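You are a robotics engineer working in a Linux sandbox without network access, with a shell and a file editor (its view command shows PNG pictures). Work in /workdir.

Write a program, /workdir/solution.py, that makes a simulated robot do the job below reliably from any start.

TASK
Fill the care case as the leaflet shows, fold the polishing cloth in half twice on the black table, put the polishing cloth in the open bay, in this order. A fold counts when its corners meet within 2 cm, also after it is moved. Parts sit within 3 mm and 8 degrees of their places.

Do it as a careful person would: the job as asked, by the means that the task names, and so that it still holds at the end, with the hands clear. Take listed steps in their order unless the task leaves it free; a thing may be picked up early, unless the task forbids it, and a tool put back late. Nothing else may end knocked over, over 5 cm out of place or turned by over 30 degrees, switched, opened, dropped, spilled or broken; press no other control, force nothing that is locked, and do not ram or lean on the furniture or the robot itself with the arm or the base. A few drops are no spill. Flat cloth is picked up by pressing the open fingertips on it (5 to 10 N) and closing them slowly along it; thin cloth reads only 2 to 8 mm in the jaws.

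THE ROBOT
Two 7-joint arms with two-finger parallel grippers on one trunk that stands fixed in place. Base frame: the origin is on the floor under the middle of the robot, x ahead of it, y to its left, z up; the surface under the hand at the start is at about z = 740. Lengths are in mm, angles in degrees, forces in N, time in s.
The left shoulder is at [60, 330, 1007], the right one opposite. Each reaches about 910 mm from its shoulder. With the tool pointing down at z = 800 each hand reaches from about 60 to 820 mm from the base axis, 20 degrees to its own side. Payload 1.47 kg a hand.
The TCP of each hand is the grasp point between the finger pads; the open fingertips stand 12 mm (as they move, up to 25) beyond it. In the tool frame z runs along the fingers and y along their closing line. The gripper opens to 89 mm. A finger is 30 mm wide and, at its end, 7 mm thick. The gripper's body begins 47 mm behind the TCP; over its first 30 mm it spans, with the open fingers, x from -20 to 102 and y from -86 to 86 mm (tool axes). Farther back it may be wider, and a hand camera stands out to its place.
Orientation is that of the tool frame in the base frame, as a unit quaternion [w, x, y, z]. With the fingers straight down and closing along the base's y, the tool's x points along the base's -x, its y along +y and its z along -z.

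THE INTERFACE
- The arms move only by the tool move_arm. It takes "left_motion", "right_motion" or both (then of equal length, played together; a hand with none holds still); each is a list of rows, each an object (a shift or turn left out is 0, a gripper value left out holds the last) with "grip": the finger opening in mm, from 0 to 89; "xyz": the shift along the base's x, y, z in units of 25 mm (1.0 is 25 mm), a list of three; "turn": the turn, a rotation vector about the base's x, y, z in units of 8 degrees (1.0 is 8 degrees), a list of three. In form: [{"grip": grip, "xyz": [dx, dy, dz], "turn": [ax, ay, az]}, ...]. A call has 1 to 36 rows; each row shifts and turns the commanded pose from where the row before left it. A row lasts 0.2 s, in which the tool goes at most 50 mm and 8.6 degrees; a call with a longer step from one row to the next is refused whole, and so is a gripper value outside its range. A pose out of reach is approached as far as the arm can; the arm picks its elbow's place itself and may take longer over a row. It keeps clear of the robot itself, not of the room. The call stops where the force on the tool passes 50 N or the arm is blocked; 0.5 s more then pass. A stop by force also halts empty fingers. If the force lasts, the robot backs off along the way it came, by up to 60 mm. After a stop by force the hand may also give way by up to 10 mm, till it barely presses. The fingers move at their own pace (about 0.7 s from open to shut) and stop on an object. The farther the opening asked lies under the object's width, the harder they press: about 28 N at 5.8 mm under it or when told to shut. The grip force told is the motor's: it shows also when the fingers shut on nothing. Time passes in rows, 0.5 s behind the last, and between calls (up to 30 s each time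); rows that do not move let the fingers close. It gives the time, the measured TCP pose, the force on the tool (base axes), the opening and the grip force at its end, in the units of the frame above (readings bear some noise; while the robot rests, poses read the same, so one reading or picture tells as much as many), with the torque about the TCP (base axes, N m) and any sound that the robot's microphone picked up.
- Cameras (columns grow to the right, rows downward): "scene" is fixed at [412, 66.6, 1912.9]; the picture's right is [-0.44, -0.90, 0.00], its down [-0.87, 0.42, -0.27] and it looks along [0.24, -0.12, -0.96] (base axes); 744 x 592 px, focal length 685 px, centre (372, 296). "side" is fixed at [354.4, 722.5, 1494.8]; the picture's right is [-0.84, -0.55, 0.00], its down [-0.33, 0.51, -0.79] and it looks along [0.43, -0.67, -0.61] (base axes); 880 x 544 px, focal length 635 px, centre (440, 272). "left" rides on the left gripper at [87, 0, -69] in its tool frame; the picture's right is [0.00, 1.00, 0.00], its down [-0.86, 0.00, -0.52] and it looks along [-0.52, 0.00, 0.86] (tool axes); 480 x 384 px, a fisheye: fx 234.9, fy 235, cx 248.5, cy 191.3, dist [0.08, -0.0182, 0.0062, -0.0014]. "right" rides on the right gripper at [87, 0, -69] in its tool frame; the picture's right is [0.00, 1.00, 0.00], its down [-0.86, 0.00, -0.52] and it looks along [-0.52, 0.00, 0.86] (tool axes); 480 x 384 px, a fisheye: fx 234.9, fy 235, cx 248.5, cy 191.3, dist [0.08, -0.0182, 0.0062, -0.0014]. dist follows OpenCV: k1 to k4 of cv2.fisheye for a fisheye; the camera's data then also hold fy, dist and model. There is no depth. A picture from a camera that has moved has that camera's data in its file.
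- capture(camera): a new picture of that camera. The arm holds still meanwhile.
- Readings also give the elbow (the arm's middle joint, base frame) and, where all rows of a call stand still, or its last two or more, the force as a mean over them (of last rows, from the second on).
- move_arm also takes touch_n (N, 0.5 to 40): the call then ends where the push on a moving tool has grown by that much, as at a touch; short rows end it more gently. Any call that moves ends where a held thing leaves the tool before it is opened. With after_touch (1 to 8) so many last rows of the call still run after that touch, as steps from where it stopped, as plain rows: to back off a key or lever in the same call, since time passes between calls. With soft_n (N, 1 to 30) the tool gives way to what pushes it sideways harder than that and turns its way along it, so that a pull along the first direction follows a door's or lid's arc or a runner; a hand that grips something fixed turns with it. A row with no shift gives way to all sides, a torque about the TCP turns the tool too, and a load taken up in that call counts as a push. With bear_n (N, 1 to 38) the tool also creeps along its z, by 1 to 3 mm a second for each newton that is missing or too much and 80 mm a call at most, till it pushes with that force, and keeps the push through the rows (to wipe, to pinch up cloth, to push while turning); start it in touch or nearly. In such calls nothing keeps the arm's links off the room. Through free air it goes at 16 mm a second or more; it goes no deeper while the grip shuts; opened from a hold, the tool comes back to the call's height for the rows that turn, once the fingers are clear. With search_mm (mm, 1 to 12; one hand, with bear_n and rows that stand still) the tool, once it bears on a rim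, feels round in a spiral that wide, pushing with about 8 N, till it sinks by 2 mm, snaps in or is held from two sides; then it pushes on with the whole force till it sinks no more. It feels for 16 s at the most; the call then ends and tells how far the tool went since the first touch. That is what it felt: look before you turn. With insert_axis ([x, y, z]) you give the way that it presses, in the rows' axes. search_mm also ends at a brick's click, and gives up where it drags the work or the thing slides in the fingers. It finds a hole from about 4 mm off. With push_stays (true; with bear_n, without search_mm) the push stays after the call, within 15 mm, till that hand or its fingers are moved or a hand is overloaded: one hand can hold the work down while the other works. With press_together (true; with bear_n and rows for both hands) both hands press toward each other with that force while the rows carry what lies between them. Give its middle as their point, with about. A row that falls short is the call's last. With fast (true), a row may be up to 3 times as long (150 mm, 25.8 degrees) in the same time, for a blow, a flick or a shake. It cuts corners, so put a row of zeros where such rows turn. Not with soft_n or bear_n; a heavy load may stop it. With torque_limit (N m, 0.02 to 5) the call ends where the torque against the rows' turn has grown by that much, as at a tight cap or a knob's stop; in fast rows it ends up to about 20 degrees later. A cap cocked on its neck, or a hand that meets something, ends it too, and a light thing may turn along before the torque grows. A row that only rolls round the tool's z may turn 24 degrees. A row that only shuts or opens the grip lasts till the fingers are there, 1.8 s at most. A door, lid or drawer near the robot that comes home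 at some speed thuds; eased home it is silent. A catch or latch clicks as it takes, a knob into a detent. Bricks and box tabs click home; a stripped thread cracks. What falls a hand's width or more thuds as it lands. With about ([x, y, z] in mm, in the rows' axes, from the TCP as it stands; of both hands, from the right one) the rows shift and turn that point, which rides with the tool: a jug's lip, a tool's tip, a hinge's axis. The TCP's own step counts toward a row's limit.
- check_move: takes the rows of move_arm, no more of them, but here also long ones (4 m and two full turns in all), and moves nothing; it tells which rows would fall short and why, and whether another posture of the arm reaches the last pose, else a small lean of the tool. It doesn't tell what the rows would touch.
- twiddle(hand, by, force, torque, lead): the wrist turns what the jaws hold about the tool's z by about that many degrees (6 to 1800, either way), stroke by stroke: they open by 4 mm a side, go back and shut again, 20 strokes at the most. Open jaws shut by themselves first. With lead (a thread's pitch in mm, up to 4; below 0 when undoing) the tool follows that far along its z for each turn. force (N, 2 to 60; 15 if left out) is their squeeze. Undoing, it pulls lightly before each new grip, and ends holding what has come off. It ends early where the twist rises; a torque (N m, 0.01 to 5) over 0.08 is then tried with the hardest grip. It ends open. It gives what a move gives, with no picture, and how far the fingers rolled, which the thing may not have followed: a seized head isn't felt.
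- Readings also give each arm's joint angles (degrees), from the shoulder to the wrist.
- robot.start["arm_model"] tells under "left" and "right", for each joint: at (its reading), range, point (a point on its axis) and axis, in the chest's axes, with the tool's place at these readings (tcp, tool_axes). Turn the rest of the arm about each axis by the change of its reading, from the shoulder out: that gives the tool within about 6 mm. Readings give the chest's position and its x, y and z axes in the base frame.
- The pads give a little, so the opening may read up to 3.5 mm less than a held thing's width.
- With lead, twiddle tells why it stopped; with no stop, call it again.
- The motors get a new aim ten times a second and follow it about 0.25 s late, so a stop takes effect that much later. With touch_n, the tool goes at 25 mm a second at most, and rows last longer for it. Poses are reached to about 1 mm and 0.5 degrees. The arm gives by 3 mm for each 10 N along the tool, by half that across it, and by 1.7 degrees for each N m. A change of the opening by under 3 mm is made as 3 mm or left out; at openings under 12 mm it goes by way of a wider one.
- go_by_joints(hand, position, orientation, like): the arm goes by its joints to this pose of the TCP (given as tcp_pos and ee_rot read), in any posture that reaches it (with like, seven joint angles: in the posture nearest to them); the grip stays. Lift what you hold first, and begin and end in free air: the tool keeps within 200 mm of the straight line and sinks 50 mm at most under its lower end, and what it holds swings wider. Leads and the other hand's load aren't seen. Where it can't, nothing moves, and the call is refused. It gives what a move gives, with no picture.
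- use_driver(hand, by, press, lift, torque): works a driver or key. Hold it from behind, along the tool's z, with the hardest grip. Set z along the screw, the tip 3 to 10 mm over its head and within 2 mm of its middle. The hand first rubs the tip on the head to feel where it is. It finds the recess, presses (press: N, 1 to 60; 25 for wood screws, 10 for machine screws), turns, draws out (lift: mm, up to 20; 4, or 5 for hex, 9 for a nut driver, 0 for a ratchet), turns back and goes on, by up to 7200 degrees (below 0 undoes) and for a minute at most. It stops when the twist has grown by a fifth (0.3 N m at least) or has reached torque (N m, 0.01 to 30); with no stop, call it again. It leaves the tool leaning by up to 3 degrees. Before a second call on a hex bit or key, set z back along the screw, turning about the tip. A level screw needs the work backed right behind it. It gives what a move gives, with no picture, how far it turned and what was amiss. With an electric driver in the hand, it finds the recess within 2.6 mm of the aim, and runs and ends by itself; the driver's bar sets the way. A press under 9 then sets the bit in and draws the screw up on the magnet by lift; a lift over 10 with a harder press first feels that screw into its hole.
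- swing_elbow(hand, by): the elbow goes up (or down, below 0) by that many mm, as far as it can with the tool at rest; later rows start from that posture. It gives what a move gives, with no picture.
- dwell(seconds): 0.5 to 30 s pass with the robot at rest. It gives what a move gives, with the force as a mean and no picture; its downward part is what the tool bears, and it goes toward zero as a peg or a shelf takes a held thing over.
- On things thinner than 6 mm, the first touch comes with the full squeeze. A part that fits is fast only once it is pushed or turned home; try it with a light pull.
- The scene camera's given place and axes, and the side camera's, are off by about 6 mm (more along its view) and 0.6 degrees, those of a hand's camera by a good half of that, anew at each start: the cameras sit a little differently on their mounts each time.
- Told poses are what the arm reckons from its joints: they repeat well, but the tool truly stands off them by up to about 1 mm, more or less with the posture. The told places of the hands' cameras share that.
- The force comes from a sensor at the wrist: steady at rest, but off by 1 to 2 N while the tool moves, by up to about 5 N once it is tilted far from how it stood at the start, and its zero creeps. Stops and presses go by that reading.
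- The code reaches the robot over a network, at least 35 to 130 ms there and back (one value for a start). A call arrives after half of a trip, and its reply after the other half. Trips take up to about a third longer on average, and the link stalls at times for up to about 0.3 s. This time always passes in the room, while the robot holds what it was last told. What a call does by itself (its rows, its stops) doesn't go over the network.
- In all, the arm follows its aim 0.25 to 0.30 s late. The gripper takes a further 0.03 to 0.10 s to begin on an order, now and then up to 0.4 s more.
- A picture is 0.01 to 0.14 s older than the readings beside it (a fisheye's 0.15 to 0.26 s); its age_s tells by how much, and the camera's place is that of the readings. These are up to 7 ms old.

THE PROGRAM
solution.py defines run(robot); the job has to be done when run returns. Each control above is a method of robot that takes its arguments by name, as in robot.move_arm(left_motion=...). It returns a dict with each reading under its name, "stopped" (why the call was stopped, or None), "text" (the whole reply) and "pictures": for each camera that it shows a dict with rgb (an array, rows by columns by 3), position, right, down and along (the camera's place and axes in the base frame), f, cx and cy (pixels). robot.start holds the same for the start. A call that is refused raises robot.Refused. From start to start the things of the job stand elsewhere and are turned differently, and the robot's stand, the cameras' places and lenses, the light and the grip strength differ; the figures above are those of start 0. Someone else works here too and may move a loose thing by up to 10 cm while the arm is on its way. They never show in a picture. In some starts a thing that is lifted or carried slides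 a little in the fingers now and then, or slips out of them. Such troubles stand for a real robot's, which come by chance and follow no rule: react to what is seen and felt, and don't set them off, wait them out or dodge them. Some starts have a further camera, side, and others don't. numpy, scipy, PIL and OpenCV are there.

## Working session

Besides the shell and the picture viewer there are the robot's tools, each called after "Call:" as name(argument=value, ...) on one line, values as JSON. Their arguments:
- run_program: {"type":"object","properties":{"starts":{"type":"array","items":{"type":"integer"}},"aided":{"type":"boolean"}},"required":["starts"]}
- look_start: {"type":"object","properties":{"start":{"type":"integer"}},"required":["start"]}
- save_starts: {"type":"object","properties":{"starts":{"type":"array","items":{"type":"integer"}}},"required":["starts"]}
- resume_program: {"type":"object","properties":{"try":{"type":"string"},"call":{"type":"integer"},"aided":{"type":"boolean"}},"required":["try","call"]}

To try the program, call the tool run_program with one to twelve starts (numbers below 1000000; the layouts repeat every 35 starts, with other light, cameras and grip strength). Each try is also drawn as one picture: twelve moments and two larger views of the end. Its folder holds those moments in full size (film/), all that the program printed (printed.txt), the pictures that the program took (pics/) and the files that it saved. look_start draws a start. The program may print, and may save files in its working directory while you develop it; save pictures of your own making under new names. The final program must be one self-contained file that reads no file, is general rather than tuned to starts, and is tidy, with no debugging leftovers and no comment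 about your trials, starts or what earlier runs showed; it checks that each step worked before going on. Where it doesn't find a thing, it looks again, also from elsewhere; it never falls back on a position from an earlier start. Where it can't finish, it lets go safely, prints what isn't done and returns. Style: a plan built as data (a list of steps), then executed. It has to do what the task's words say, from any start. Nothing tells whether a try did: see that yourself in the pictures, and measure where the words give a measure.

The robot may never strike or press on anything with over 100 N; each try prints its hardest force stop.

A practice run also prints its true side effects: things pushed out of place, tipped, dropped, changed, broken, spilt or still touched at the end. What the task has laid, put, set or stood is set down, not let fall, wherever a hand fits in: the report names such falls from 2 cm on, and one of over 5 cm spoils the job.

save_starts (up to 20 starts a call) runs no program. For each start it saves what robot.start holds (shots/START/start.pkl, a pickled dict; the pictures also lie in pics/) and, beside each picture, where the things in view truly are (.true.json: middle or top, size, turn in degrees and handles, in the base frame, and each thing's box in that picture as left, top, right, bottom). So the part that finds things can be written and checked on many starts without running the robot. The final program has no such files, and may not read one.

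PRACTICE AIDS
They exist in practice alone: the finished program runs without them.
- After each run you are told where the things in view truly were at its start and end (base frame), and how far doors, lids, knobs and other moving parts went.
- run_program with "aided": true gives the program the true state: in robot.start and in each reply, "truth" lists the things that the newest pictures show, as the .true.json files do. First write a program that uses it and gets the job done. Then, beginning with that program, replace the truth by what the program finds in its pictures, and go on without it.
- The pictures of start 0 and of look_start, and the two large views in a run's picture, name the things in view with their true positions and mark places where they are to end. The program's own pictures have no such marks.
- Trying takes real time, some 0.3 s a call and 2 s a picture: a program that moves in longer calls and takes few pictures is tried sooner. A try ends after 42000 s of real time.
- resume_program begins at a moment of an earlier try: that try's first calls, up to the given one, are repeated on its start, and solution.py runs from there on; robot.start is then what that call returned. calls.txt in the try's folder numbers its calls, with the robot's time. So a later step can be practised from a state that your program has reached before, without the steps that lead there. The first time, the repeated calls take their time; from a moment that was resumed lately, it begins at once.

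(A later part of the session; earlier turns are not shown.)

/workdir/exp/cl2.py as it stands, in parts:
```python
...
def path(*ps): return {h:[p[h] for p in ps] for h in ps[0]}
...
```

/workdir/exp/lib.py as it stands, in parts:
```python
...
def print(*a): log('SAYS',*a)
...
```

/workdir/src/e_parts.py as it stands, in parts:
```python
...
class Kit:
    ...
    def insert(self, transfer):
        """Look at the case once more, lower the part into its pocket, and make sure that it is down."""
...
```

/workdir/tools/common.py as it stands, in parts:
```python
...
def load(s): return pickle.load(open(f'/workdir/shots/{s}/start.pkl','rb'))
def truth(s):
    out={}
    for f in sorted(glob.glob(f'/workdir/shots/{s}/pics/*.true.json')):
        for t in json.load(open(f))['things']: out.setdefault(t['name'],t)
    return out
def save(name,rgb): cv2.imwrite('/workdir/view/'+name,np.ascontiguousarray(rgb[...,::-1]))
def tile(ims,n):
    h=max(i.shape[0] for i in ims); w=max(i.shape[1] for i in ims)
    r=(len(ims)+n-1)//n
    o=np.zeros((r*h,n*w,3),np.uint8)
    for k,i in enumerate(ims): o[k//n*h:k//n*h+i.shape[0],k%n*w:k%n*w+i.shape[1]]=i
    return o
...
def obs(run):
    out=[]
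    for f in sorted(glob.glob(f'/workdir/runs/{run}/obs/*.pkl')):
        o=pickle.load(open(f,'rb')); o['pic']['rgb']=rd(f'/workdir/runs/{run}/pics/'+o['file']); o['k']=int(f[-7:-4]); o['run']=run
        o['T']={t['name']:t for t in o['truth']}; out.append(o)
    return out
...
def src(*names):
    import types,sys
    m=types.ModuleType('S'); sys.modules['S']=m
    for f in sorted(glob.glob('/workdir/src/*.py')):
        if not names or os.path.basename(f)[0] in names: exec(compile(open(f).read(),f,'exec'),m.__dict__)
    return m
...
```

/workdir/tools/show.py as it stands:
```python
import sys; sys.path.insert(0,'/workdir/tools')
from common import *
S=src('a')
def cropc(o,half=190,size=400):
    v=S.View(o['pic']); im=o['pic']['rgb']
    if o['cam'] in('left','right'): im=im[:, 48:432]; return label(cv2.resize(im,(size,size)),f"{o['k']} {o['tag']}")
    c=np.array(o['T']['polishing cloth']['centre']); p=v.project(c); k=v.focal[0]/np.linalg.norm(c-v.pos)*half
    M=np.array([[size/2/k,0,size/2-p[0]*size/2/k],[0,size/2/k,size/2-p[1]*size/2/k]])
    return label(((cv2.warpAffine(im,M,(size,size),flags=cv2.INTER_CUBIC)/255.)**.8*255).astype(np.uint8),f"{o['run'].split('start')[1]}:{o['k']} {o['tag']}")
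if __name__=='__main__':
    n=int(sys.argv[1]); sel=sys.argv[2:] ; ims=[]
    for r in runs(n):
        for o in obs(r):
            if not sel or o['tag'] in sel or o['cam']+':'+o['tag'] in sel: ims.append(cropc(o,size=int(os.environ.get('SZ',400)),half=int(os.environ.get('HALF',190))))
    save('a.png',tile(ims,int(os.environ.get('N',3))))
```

View /workdir/view/a.png

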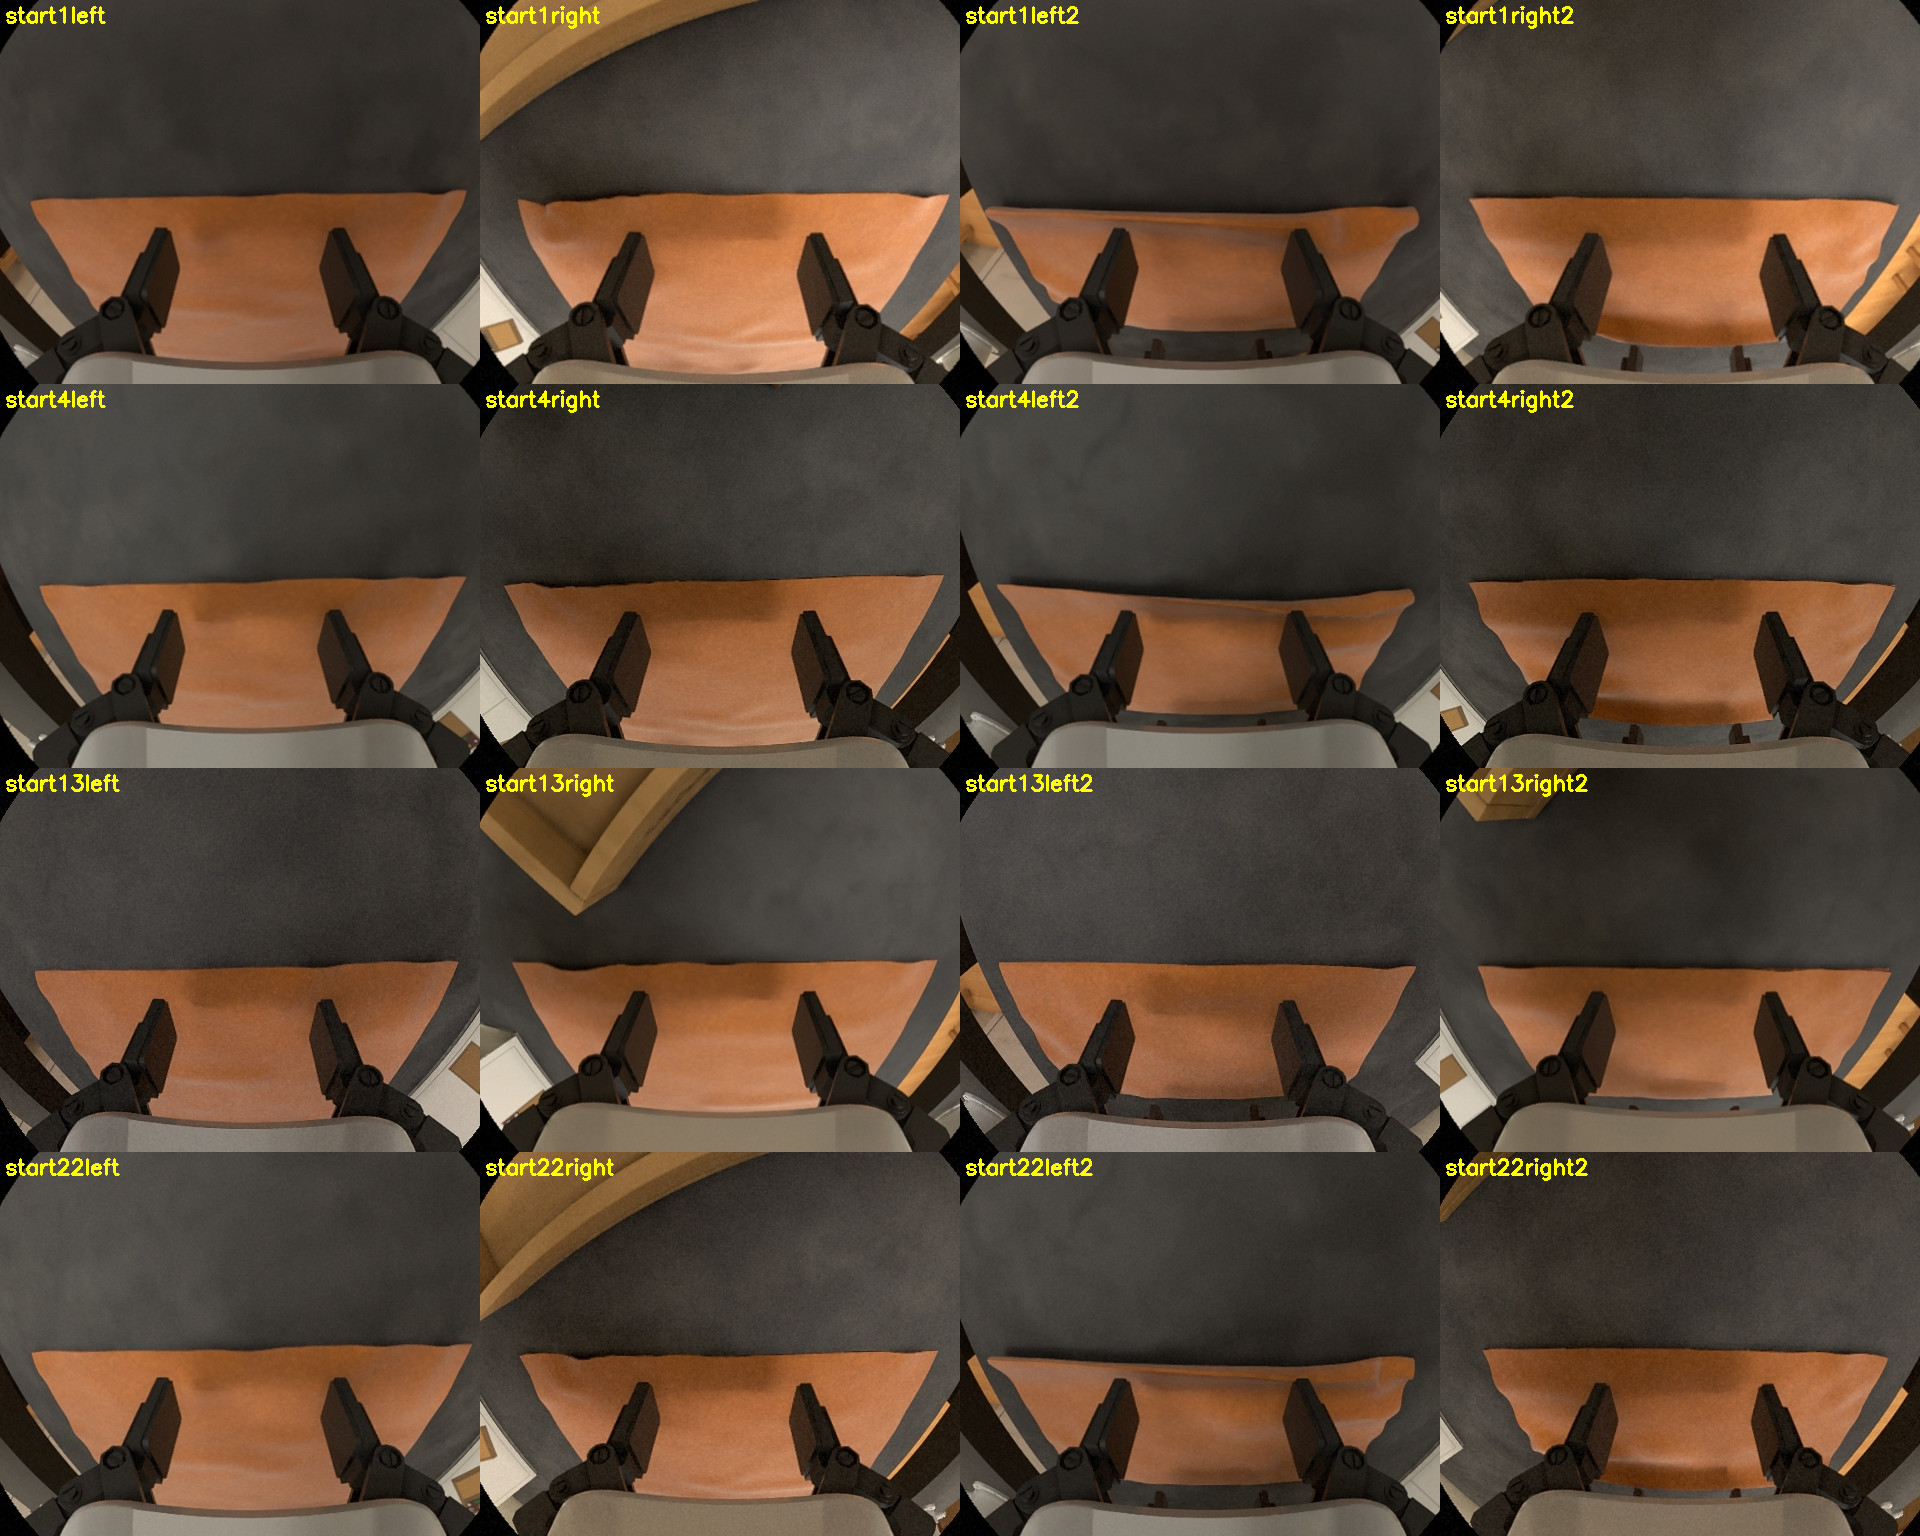

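```bash
cd /workdir; python3 -c "
import sys; sys.path.insert(0,'tools')
from common import *
from show import cropc
S=src('a')
ims=[]
for r in ['014_start1','014_start4','014_start8']:
    for o in obs(r):
        if o['tag'] in('hang3','down3','hang4','bay','hover3'): ims.append(cropc(o,half=130,size=380))
for r in ['015_start4','015_start12','015_start6']:
    O=obs(r)
    for o in O[-3:]: ims.append(cropc(o,half=130,size=380))
save('a.png',tile(ims,5))
"
```

```text
(no output)
```

View /workdir/view/a.png

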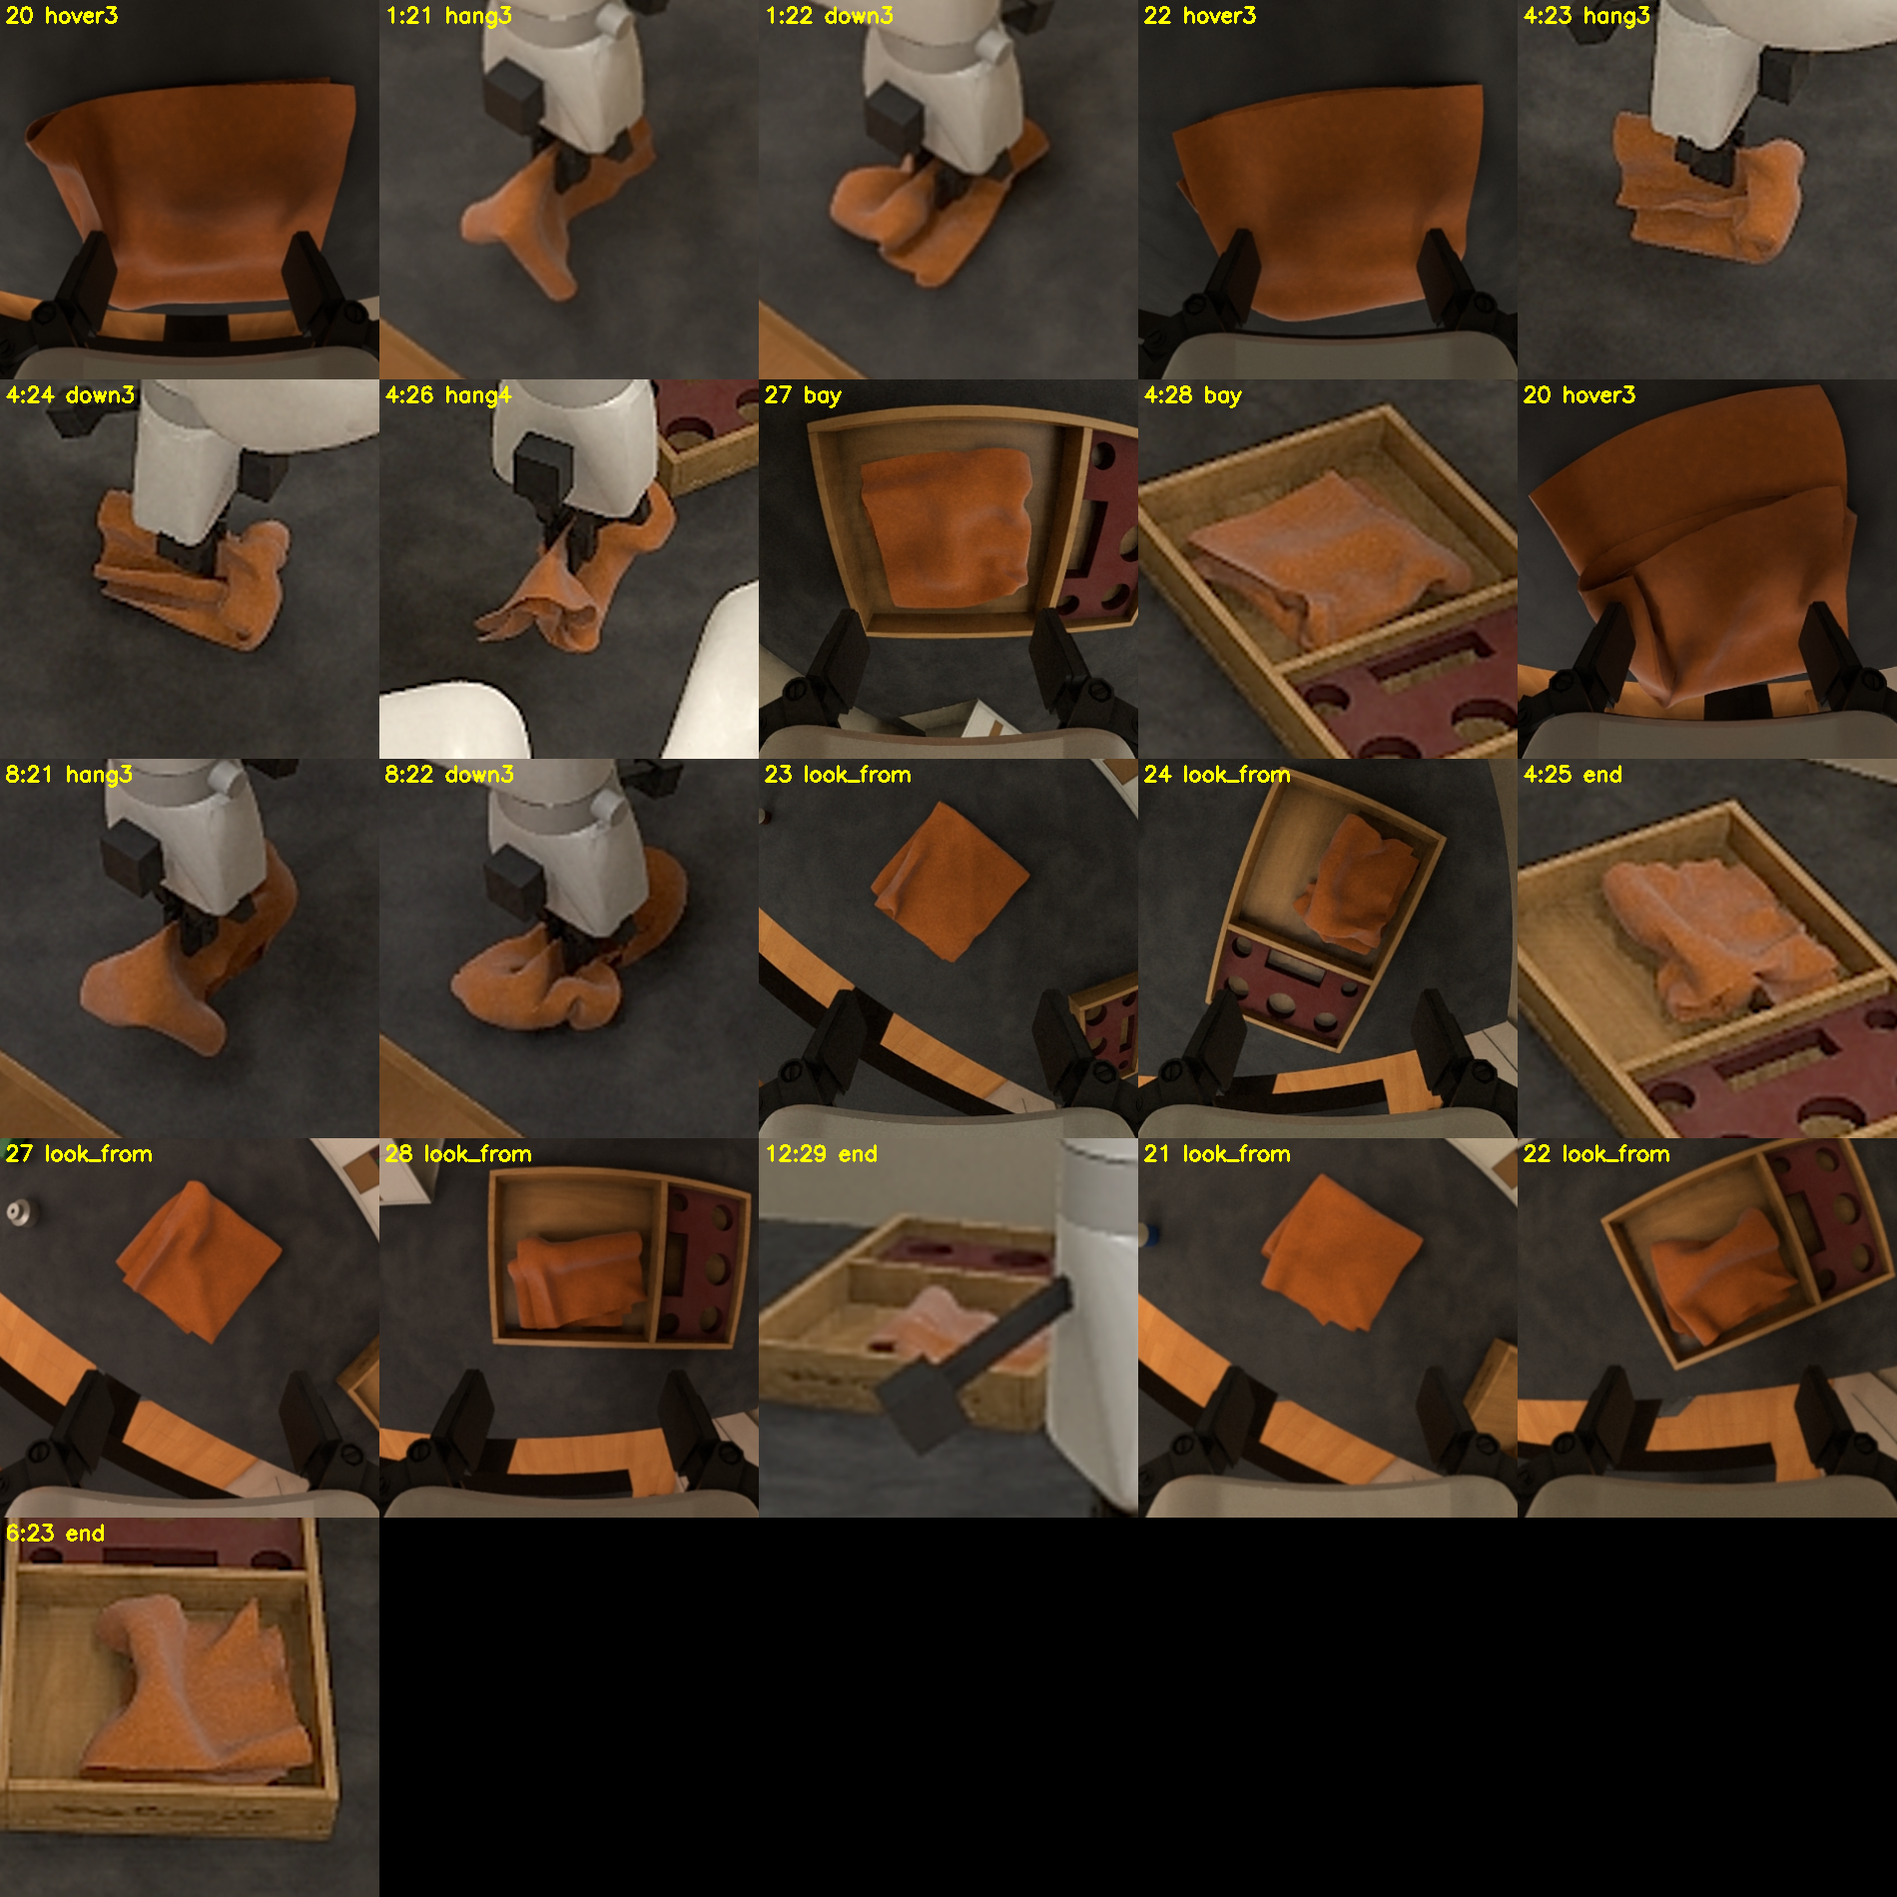

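```bash
cd /workdir; cat tools/mock.py; cat tools/t_cloth.py; python3 -c "
import sys; sys.path.insert(0,'tools')
from common import *
st=load(0); m=st['arm_model']['right']
for k,v in m.items(): print(k,np.round(np.array(v),3).tolist())
for s in range(35):
    T=truth(s); c=T['care case']; b=T['open bay']; t=T['black table']['top']
    print(s,'x0',t[0]-355,'cy',t[1],'case',c['centre'][:2],c['yaw'],'bay',b['top'][:2],'heap',T['polishing cloth']['centre'][:2])
"
```

```text
import sys; sys.path.insert(0,'/workdir/tools')
from common import *
import traceback, json
from scipy.spatial.transform import Rotation as R
A=np.array
class Mock:
    class Refused(Exception): pass
    def __init__(s,S,n):
        s.S=S; s.start=load(n); s.now={k:v for k,v in s.start.items() if k!='pictures'}; s.T=truth(n); s.poly=None; s.bench=None; s.warn={}; s.t=0; s.held=2.5; s.but=()
        s.p={h:A(s.now[h+'_tcp_pos'],float) for h in S.HANDS}; s.r={h:R.from_quat(np.roll(s.now[h+'_ee_rot'],-1)) for h in S.HANDS}; s.yaw=None
    def w(s,what,v):
        who=[f.name for f in traceback.extract_stack() if 'src/' in f.filename and f.name not in('move','_play','send','<genexpr>','carry','carry_both','press','rise','approach','rub','set_grip')][-1:]; who=who[0] if who else 'carry'
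        k=(what,who); s.warn[k]=max(s.warn.get(k,-1e9),round(float(v)))
    def move_arm(s,left_motion=None,right_motion=None,**o):
        S=s.S; rows={h:m for h,m in zip(S.HANDS,(left_motion,right_motion)) if m}; n=len(next(iter(rows.values()))); assert 1<=n<=36 and all(len(m)==n for m in rows.values()),n
        stopped=None; B=s.bench.body
        if s.yaw is None: s.yaw={h:B.aim[h].yaw for h in S.HANDS}
        for i in range(n):
            for h,m in rows.items():
                d=A(m[i].get('xyz',[0,0,0]))*25; t=A(m[i].get('turn',[0,0,0]))*8; k=3 if o.get('fast') else 1
                if np.linalg.norm(d)>50*k or np.linalg.norm(t)>8.6*k: s.w('ROW too long',max(np.linalg.norm(d),np.linalg.norm(t)))
                s.p[h]=s.p[h]+d; s.r[h]=R.from_rotvec(t,degrees=True)*s.r[h]
                if 'grip' in m[i]: assert 0<=m[i]['grip']<=89; s.now[h+"_finger_gap"]=max(m[i]["grip"],s.held*("bear_n" in o and m[0]["grip"]>20))
            P={h:S.Pose.of(s.p[h],s.r[h],s.yaw[h]) for h in S.HANDS}; s.yaw={h:P[h].yaw for h in P}
            for h in rows:
                st=B.stretch(h,P[h]); g=s.now[h+'_finger_gap']
                if st>640 or st<200: s.w(h+' stretch',st)
                if abs(P[h].yaw-B.outward(h,P[h].pos))>170: s.w(h+' roll',abs(P[h].yaw-B.outward(h,P[h].pos)))
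                if s.bench.room and s.bench.clearance(P[h],g,s.but)<0: s.w(h+' hits',-s.bench.clearance(P[h],g,s.but)); os.environ.get('V') and print('hit',h,P[h].pos.round(),round(P[h].yaw),P[h].lean.round())
                if P[h].tip(g)[2]<736: s.w(h+' low',740-P[h].tip(g)[2])
            if not B.apart(P,s.now['left_finger_gap']): s.w('close',1); os.environ.get('V') and print('close',[(P[h].pos.round(),round(P[h].yaw),P[h].lean.round()) for h in P])
            s.t+=.2
            if 'touch_n' in o and s.touch(P): stopped='as much as was asked'; break
        s.t+=.6
        for h in S.HANDS: s.now[h+'_tcp_pos']=s.p[h].tolist(); s.now[h+'_ee_rot']=np.roll(s.r[h].as_quat(),1).tolist()
        return {**s.now,'stopped':stopped,'text':'','time':s.t}
    def go_by_joints(s,**k): raise s.Refused()
    def touch(s,P): return np.linalg.norm(P['left'].tip()-P['right'].tip())>258
    def capture(s,camera):
        p=dict(s.start['pictures'][camera]); S=s.S
        if camera!='scene':
            M=s.r[camera].as_matrix(); p.update(position=s.p[camera]+M@[87,0,-69],right=M@[0,1,0],down=M@[-.857,0,-.515],along=M@[-.515,0,.857])
        v=S.View(p); H,W=v.rgb.shape[:2]; im=np.zeros((H,W,3),np.uint8)+A([54,49,42],np.uint8)
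        ring=np.concatenate([np.linspace(a,b,30) for a,b in zip(s.poly,np.roll(s.poly,-1,0))])
        cv2.fillPoly(im,[(v.project(S.at(ring,743))*16).astype(np.int32)],(190,100,45),cv2.LINE_AA,4); p['rgb']=im
        return {'pictures':{camera:p}}
def bench(S,n):
    M=Mock(S,n); W=S.Bench(M); M.bench=W; T=M.T; tb=T['black table']['top']; c=T['care case']
    W.room=None; room=S.find_room(S.View(M.start['pictures']['scene'])); room.near=tb[0]-355; room.case=S.Frame(A(c['centre'][:2]),c['yaw'])
    W.things['case']=S.rim_points(room.case); W.room=room
    return M,W
from mock import *
S=src()
def rect(c,h,yaw): return S.Frame(A(c,float),yaw).to_room(A([[-1,1],[1,1],[1,-1],[-1,-1]])*h)
for n in (map(int,sys.argv[1:]) if sys.argv[1:] else range(35)):
    M,W=bench(S,n); C=S.Cloth(W); S.OVER_EDGE=n%2; S.BACK_UP=n%2
    if n%2: S.CORNER_YAWS=[(0,90.),(0,-90.),(1,70.),(1,-70.),(1,110.),(1,-110.),(4,0.),(4,180.)]
    else: S.CORNER_YAWS=[(0, 0.0), (1, 180.0), (1, 20.0), (1, -20.0), (4, 90.0), (4, -90.0)]
    W.things['bottle']=W.room.case.to_room(A([[-70+17*np.cos(a),130+17*np.sin(a),z] for a in np.arange(0,6.3,.5) for z in range(780,847,11)]))
    out=[]
    def step(name,f):
        try: r=f(); out.append(f'{name}={r}') if r is not None and r is not True and not isinstance(r,np.bool_) or r==False else 0
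        except S.Trouble as e: out.append(f'{name}:{e}'); C.let_go()
    c=A(M.T['polishing cloth']['own_corners'])[:,:2]; m=A(M.T['polishing cloth']['centre'][:2])
    M.poly=A([c[2],c[2]+[-60,60],m+[30,130],m+[-40,130],c[3]+[55,55],c[3],c[3]+[70,-70],c[2]+[-60,-60]])
    step('look',lambda:C.lies_flat() or None); step('heap',C.open_out); ways=C.smoothings[:1]
    M.poly=rect(C.middle+[-10,0],A([140,150]),3); C.held_at=list(M.poly[1:3]); C.smoothings=[1]
    step('look',lambda:C.lies_flat() or None); step('smooth',C.open_out); step('look',lambda:C.lies_flat() or None); step('relay',C.open_out); ways+=C.smoothings[:1]
    step('look',lambda:C.lies_flat() or None); step('smooth',C.open_out)
    step('trail',lambda:C.trail(0) and None); step('letgo',C.let_go)
    M.poly=rect(C.middle+[10,0],S.CLOTH/2,4); step('flat',C.lies_flat); step('fold1',C.fold)
    M.poly=rect(C.middle+[10,0],S.CLOTH/[4,2]-1.5,2); step('halved',C.lies_halved); step('turn',C.turn)
    M.poly=rect(C.middle+[10,0],S.CLOTH[::-1]/[2,4]-1.5,-4); step('long',C.lies_lengthwise); step('fold2',C.fold)
    M.poly=rect(C.middle+[10,0],S.CLOTH/4-1.5,2); step('quart',C.lies_quartered); step('stow',C.stow)
    M.poly=rect(W.room.case.to_room([0,-61]),S.CLOTH/4,W.room.case.yaw); step('inbay',C.lies_in_bay)
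    print(n,W.room.near,C.middle.round(),ways,out,{f'{a}@{b}':v for (a,b),v in M.warn.items()},flush=True)
at [84.35, -25.48, -49.86, 116.91, -19.47, 80.65, -139.2]
range [[-175.0, 175.0], [-116.0, 118.0], [-175.0, 175.0], [-3.0, 181.0], [-175.0, 175.0], [-95.0, 178.0], [-175.0, 175.0]]
point [[60.0, -330.0, 0.0], [60.0, -330.0, 0.0], [47.6, -455.4, 264.5], [90.5, -429.0, 279.1], [372.7, -220.6, 295.9], [372.7, -220.6, 295.9], [430.4, -171.0, 199.0]]
axis [[0.0, 0.0, 1.0], [-0.995, 0.098, 0.0], [-0.042, -0.428, 0.903], [-0.574, 0.75, 0.329], [0.749, 0.643, -0.161], [-0.652, 0.758, -0.0], [0.001, 0.001, -1.0]]Traceback (most recent call last):
    return bound(*args, **kwds)
numpy._core._exceptions._UFuncOutputCastingError: Cannot cast ufunc 'multiply' output from dtype('float64') to dtype('bool') with casting rule 'same_kind'

During handling of the above exception, another exception occurred:

Traceback (most recent call last):
  File "<string>", line 5, in <module>
    for k,v in m.items(): print(k,np.round(np.array(v),3).tolist())
                                  ~~~~~~~~^^^^^^^^^^^^^^^
numpy._core._exceptions._UFuncOutputCastingError: Cannot cast ufunc 'multiply' output from dtype('float64') to dtype('bool') with casting rule 'same_kind'
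```

```bash
cd /workdir; python3 -c "
import sys; sys.path.insert(0,'tools')
from common import *
for s in range(35):
    T=truth(s); c=T['care case']; b=T['open bay']; t=T['black table']['top']
    print(s,'x0',t[0]-355,'cy',t[1],'case',c['centre'][:2],c['yaw'],'bay',b['top'][:2],'heap',T['polishing cloth']['centre'][:2])
"
```

```text
0 x0 445.0 cy -70.0 case [758.0, -396.0] 158.0 bay [781.0, -339.0] heap [684.0, 67.0]
1 x0 395.0 cy -20.0 case [668.0, -293.0] 107.0 bay [727.0, -275.0] heap [600.0, 55.0]
2 x0 445.0 cy 30.0 case [714.0, -365.0] 110.0 bay [771.0, -344.0] heap [689.0, 132.0]
3 x0 295.0 cy 80.0 case [523.0, -184.0] -2.0 bay [521.0, -244.0] heap [500.0, 155.0]
4 x0 295.0 cy -70.0 case [553.0, -411.0] 54.0 bay [603.0, -447.0] heap [500.0, 5.0]
5 x0 295.0 cy 30.0 case [571.0, -311.0] 137.0 bay [612.0, -267.0] heap [463.0, 67.0]
6 x0 345.0 cy -70.0 case [561.0, -441.0] -163.0 bay [543.0, -383.0] heap [547.0, -52.0]
7 x0 395.0 cy -20.0 case [704.0, -376.0] -173.0 bay [697.0, -316.0] heap [613.0, 9.0]
8 x0 395.0 cy 80.0 case [673.0, -273.0] 19.0 bay [693.0, -331.0] heap [617.0, 133.0]
9 x0 445.0 cy 30.0 case [677.0, -228.0] 2.0 bay [679.0, -289.0] heap [614.0, 101.0]
10 x0 445.0 cy 30.0 case [697.0, -252.0] 40.0 bay [736.0, -299.0] heap [688.0, 42.0]
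11 x0 295.0 cy -120.0 case [546.0, -489.0] 49.0 bay [592.0, -530.0] heap [524.0, -28.0]
12 x0 345.0 cy -70.0 case [628.0, -441.0] 173.0 bay [635.0, -380.0] heap [557.0, -46.0]
13 x0 345.0 cy 30.0 case [631.0, -365.0] -139.0 bay [591.0, -318.0] heap [602.0, 91.0]
14 x0 345.0 cy -120.0 case [563.0, -368.0] -73.0 bay [505.0, -385.0] heap [550.0, -45.0]
15 x0 445.0 cy -20.0 case [739.0, -316.0] -87.0 bay [678.0, -320.0] heap [635.0, 50.0]
16 x0 345.0 cy -20.0 case [647.0, -325.0] -101.0 bay [587.0, -314.0] heap [547.0, 35.0]
17 x0 395.0 cy 80.0 case [609.0, -255.0] -159.0 bay [587.0, -198.0] heap [560.0, 131.0]
18 x0 345.0 cy 30.0 case [626.0, -256.0] -55.0 bay [576.0, -291.0] heap [549.0, 130.0]
19 x0 395.0 cy -120.0 case [640.0, -454.0] -2.0 bay [638.0, -515.0] heap [578.0, -32.0]
20 x0 295.0 cy -70.0 case [650.0, -338.0] -173.0 bay [643.0, -277.0] heap [497.0, -10.0]
21 x0 345.0 cy -120.0 case [668.0, -547.0] 53.0 bay [717.0, -583.0] heap [569.0, -120.0]
22 x0 295.0 cy -70.0 case [528.0, -340.0] 113.0 bay [584.0, -316.0] heap [500.0, 5.0]
23 x0 395.0 cy -20.0 case [642.0, -293.0] 134.0 bay [686.0, -251.0] heap [623.0, 68.0]
24 x0 295.0 cy 30.0 case [541.0, -327.0] 5.0 bay [547.0, -387.0] heap [541.0, 145.0]
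25 x0 395.0 cy 80.0 case [588.0, -273.0] -160.0 bay [567.0, -215.0] heap [611.0, 134.0]
26 x0 395.0 cy -70.0 case [670.0, -384.0] -116.0 bay [615.0, -357.0] heap [600.0, 5.0]
27 x0 395.0 cy 30.0 case [667.0, -274.0] -9.0 bay [658.0, -335.0] heap [600.0, 105.0]
28 x0 345.0 cy -20.0 case [576.0, -267.0] -78.0 bay [516.0, -280.0] heap [573.0, 91.0]
29 x0 195.0 cy -120.0 case [455.0, -385.0] -103.0 bay [396.0, -371.0] heap [374.0, -26.0]
30 x0 345.0 cy -70.0 case [574.0, -408.0] 21.0 bay [596.0, -465.0] heap [559.0, -13.0]
31 x0 395.0 cy -70.0 case [632.0, -393.0] 153.0 bay [660.0, -339.0] heap [600.0, 5.0]
32 x0 395.0 cy -20.0 case [673.0, -401.0] 47.0 bay [717.0, -442.0] heap [565.0, -15.0]
33 x0 345.0 cy -70.0 case [603.0, -344.0] -175.0 bay [598.0, -283.0] heap [521.0, -25.0]
34 x0 445.0 cy -70.0 case [657.0, -374.0] 146.0 bay [692.0, -324.0] heap [647.0, 14.0]
```

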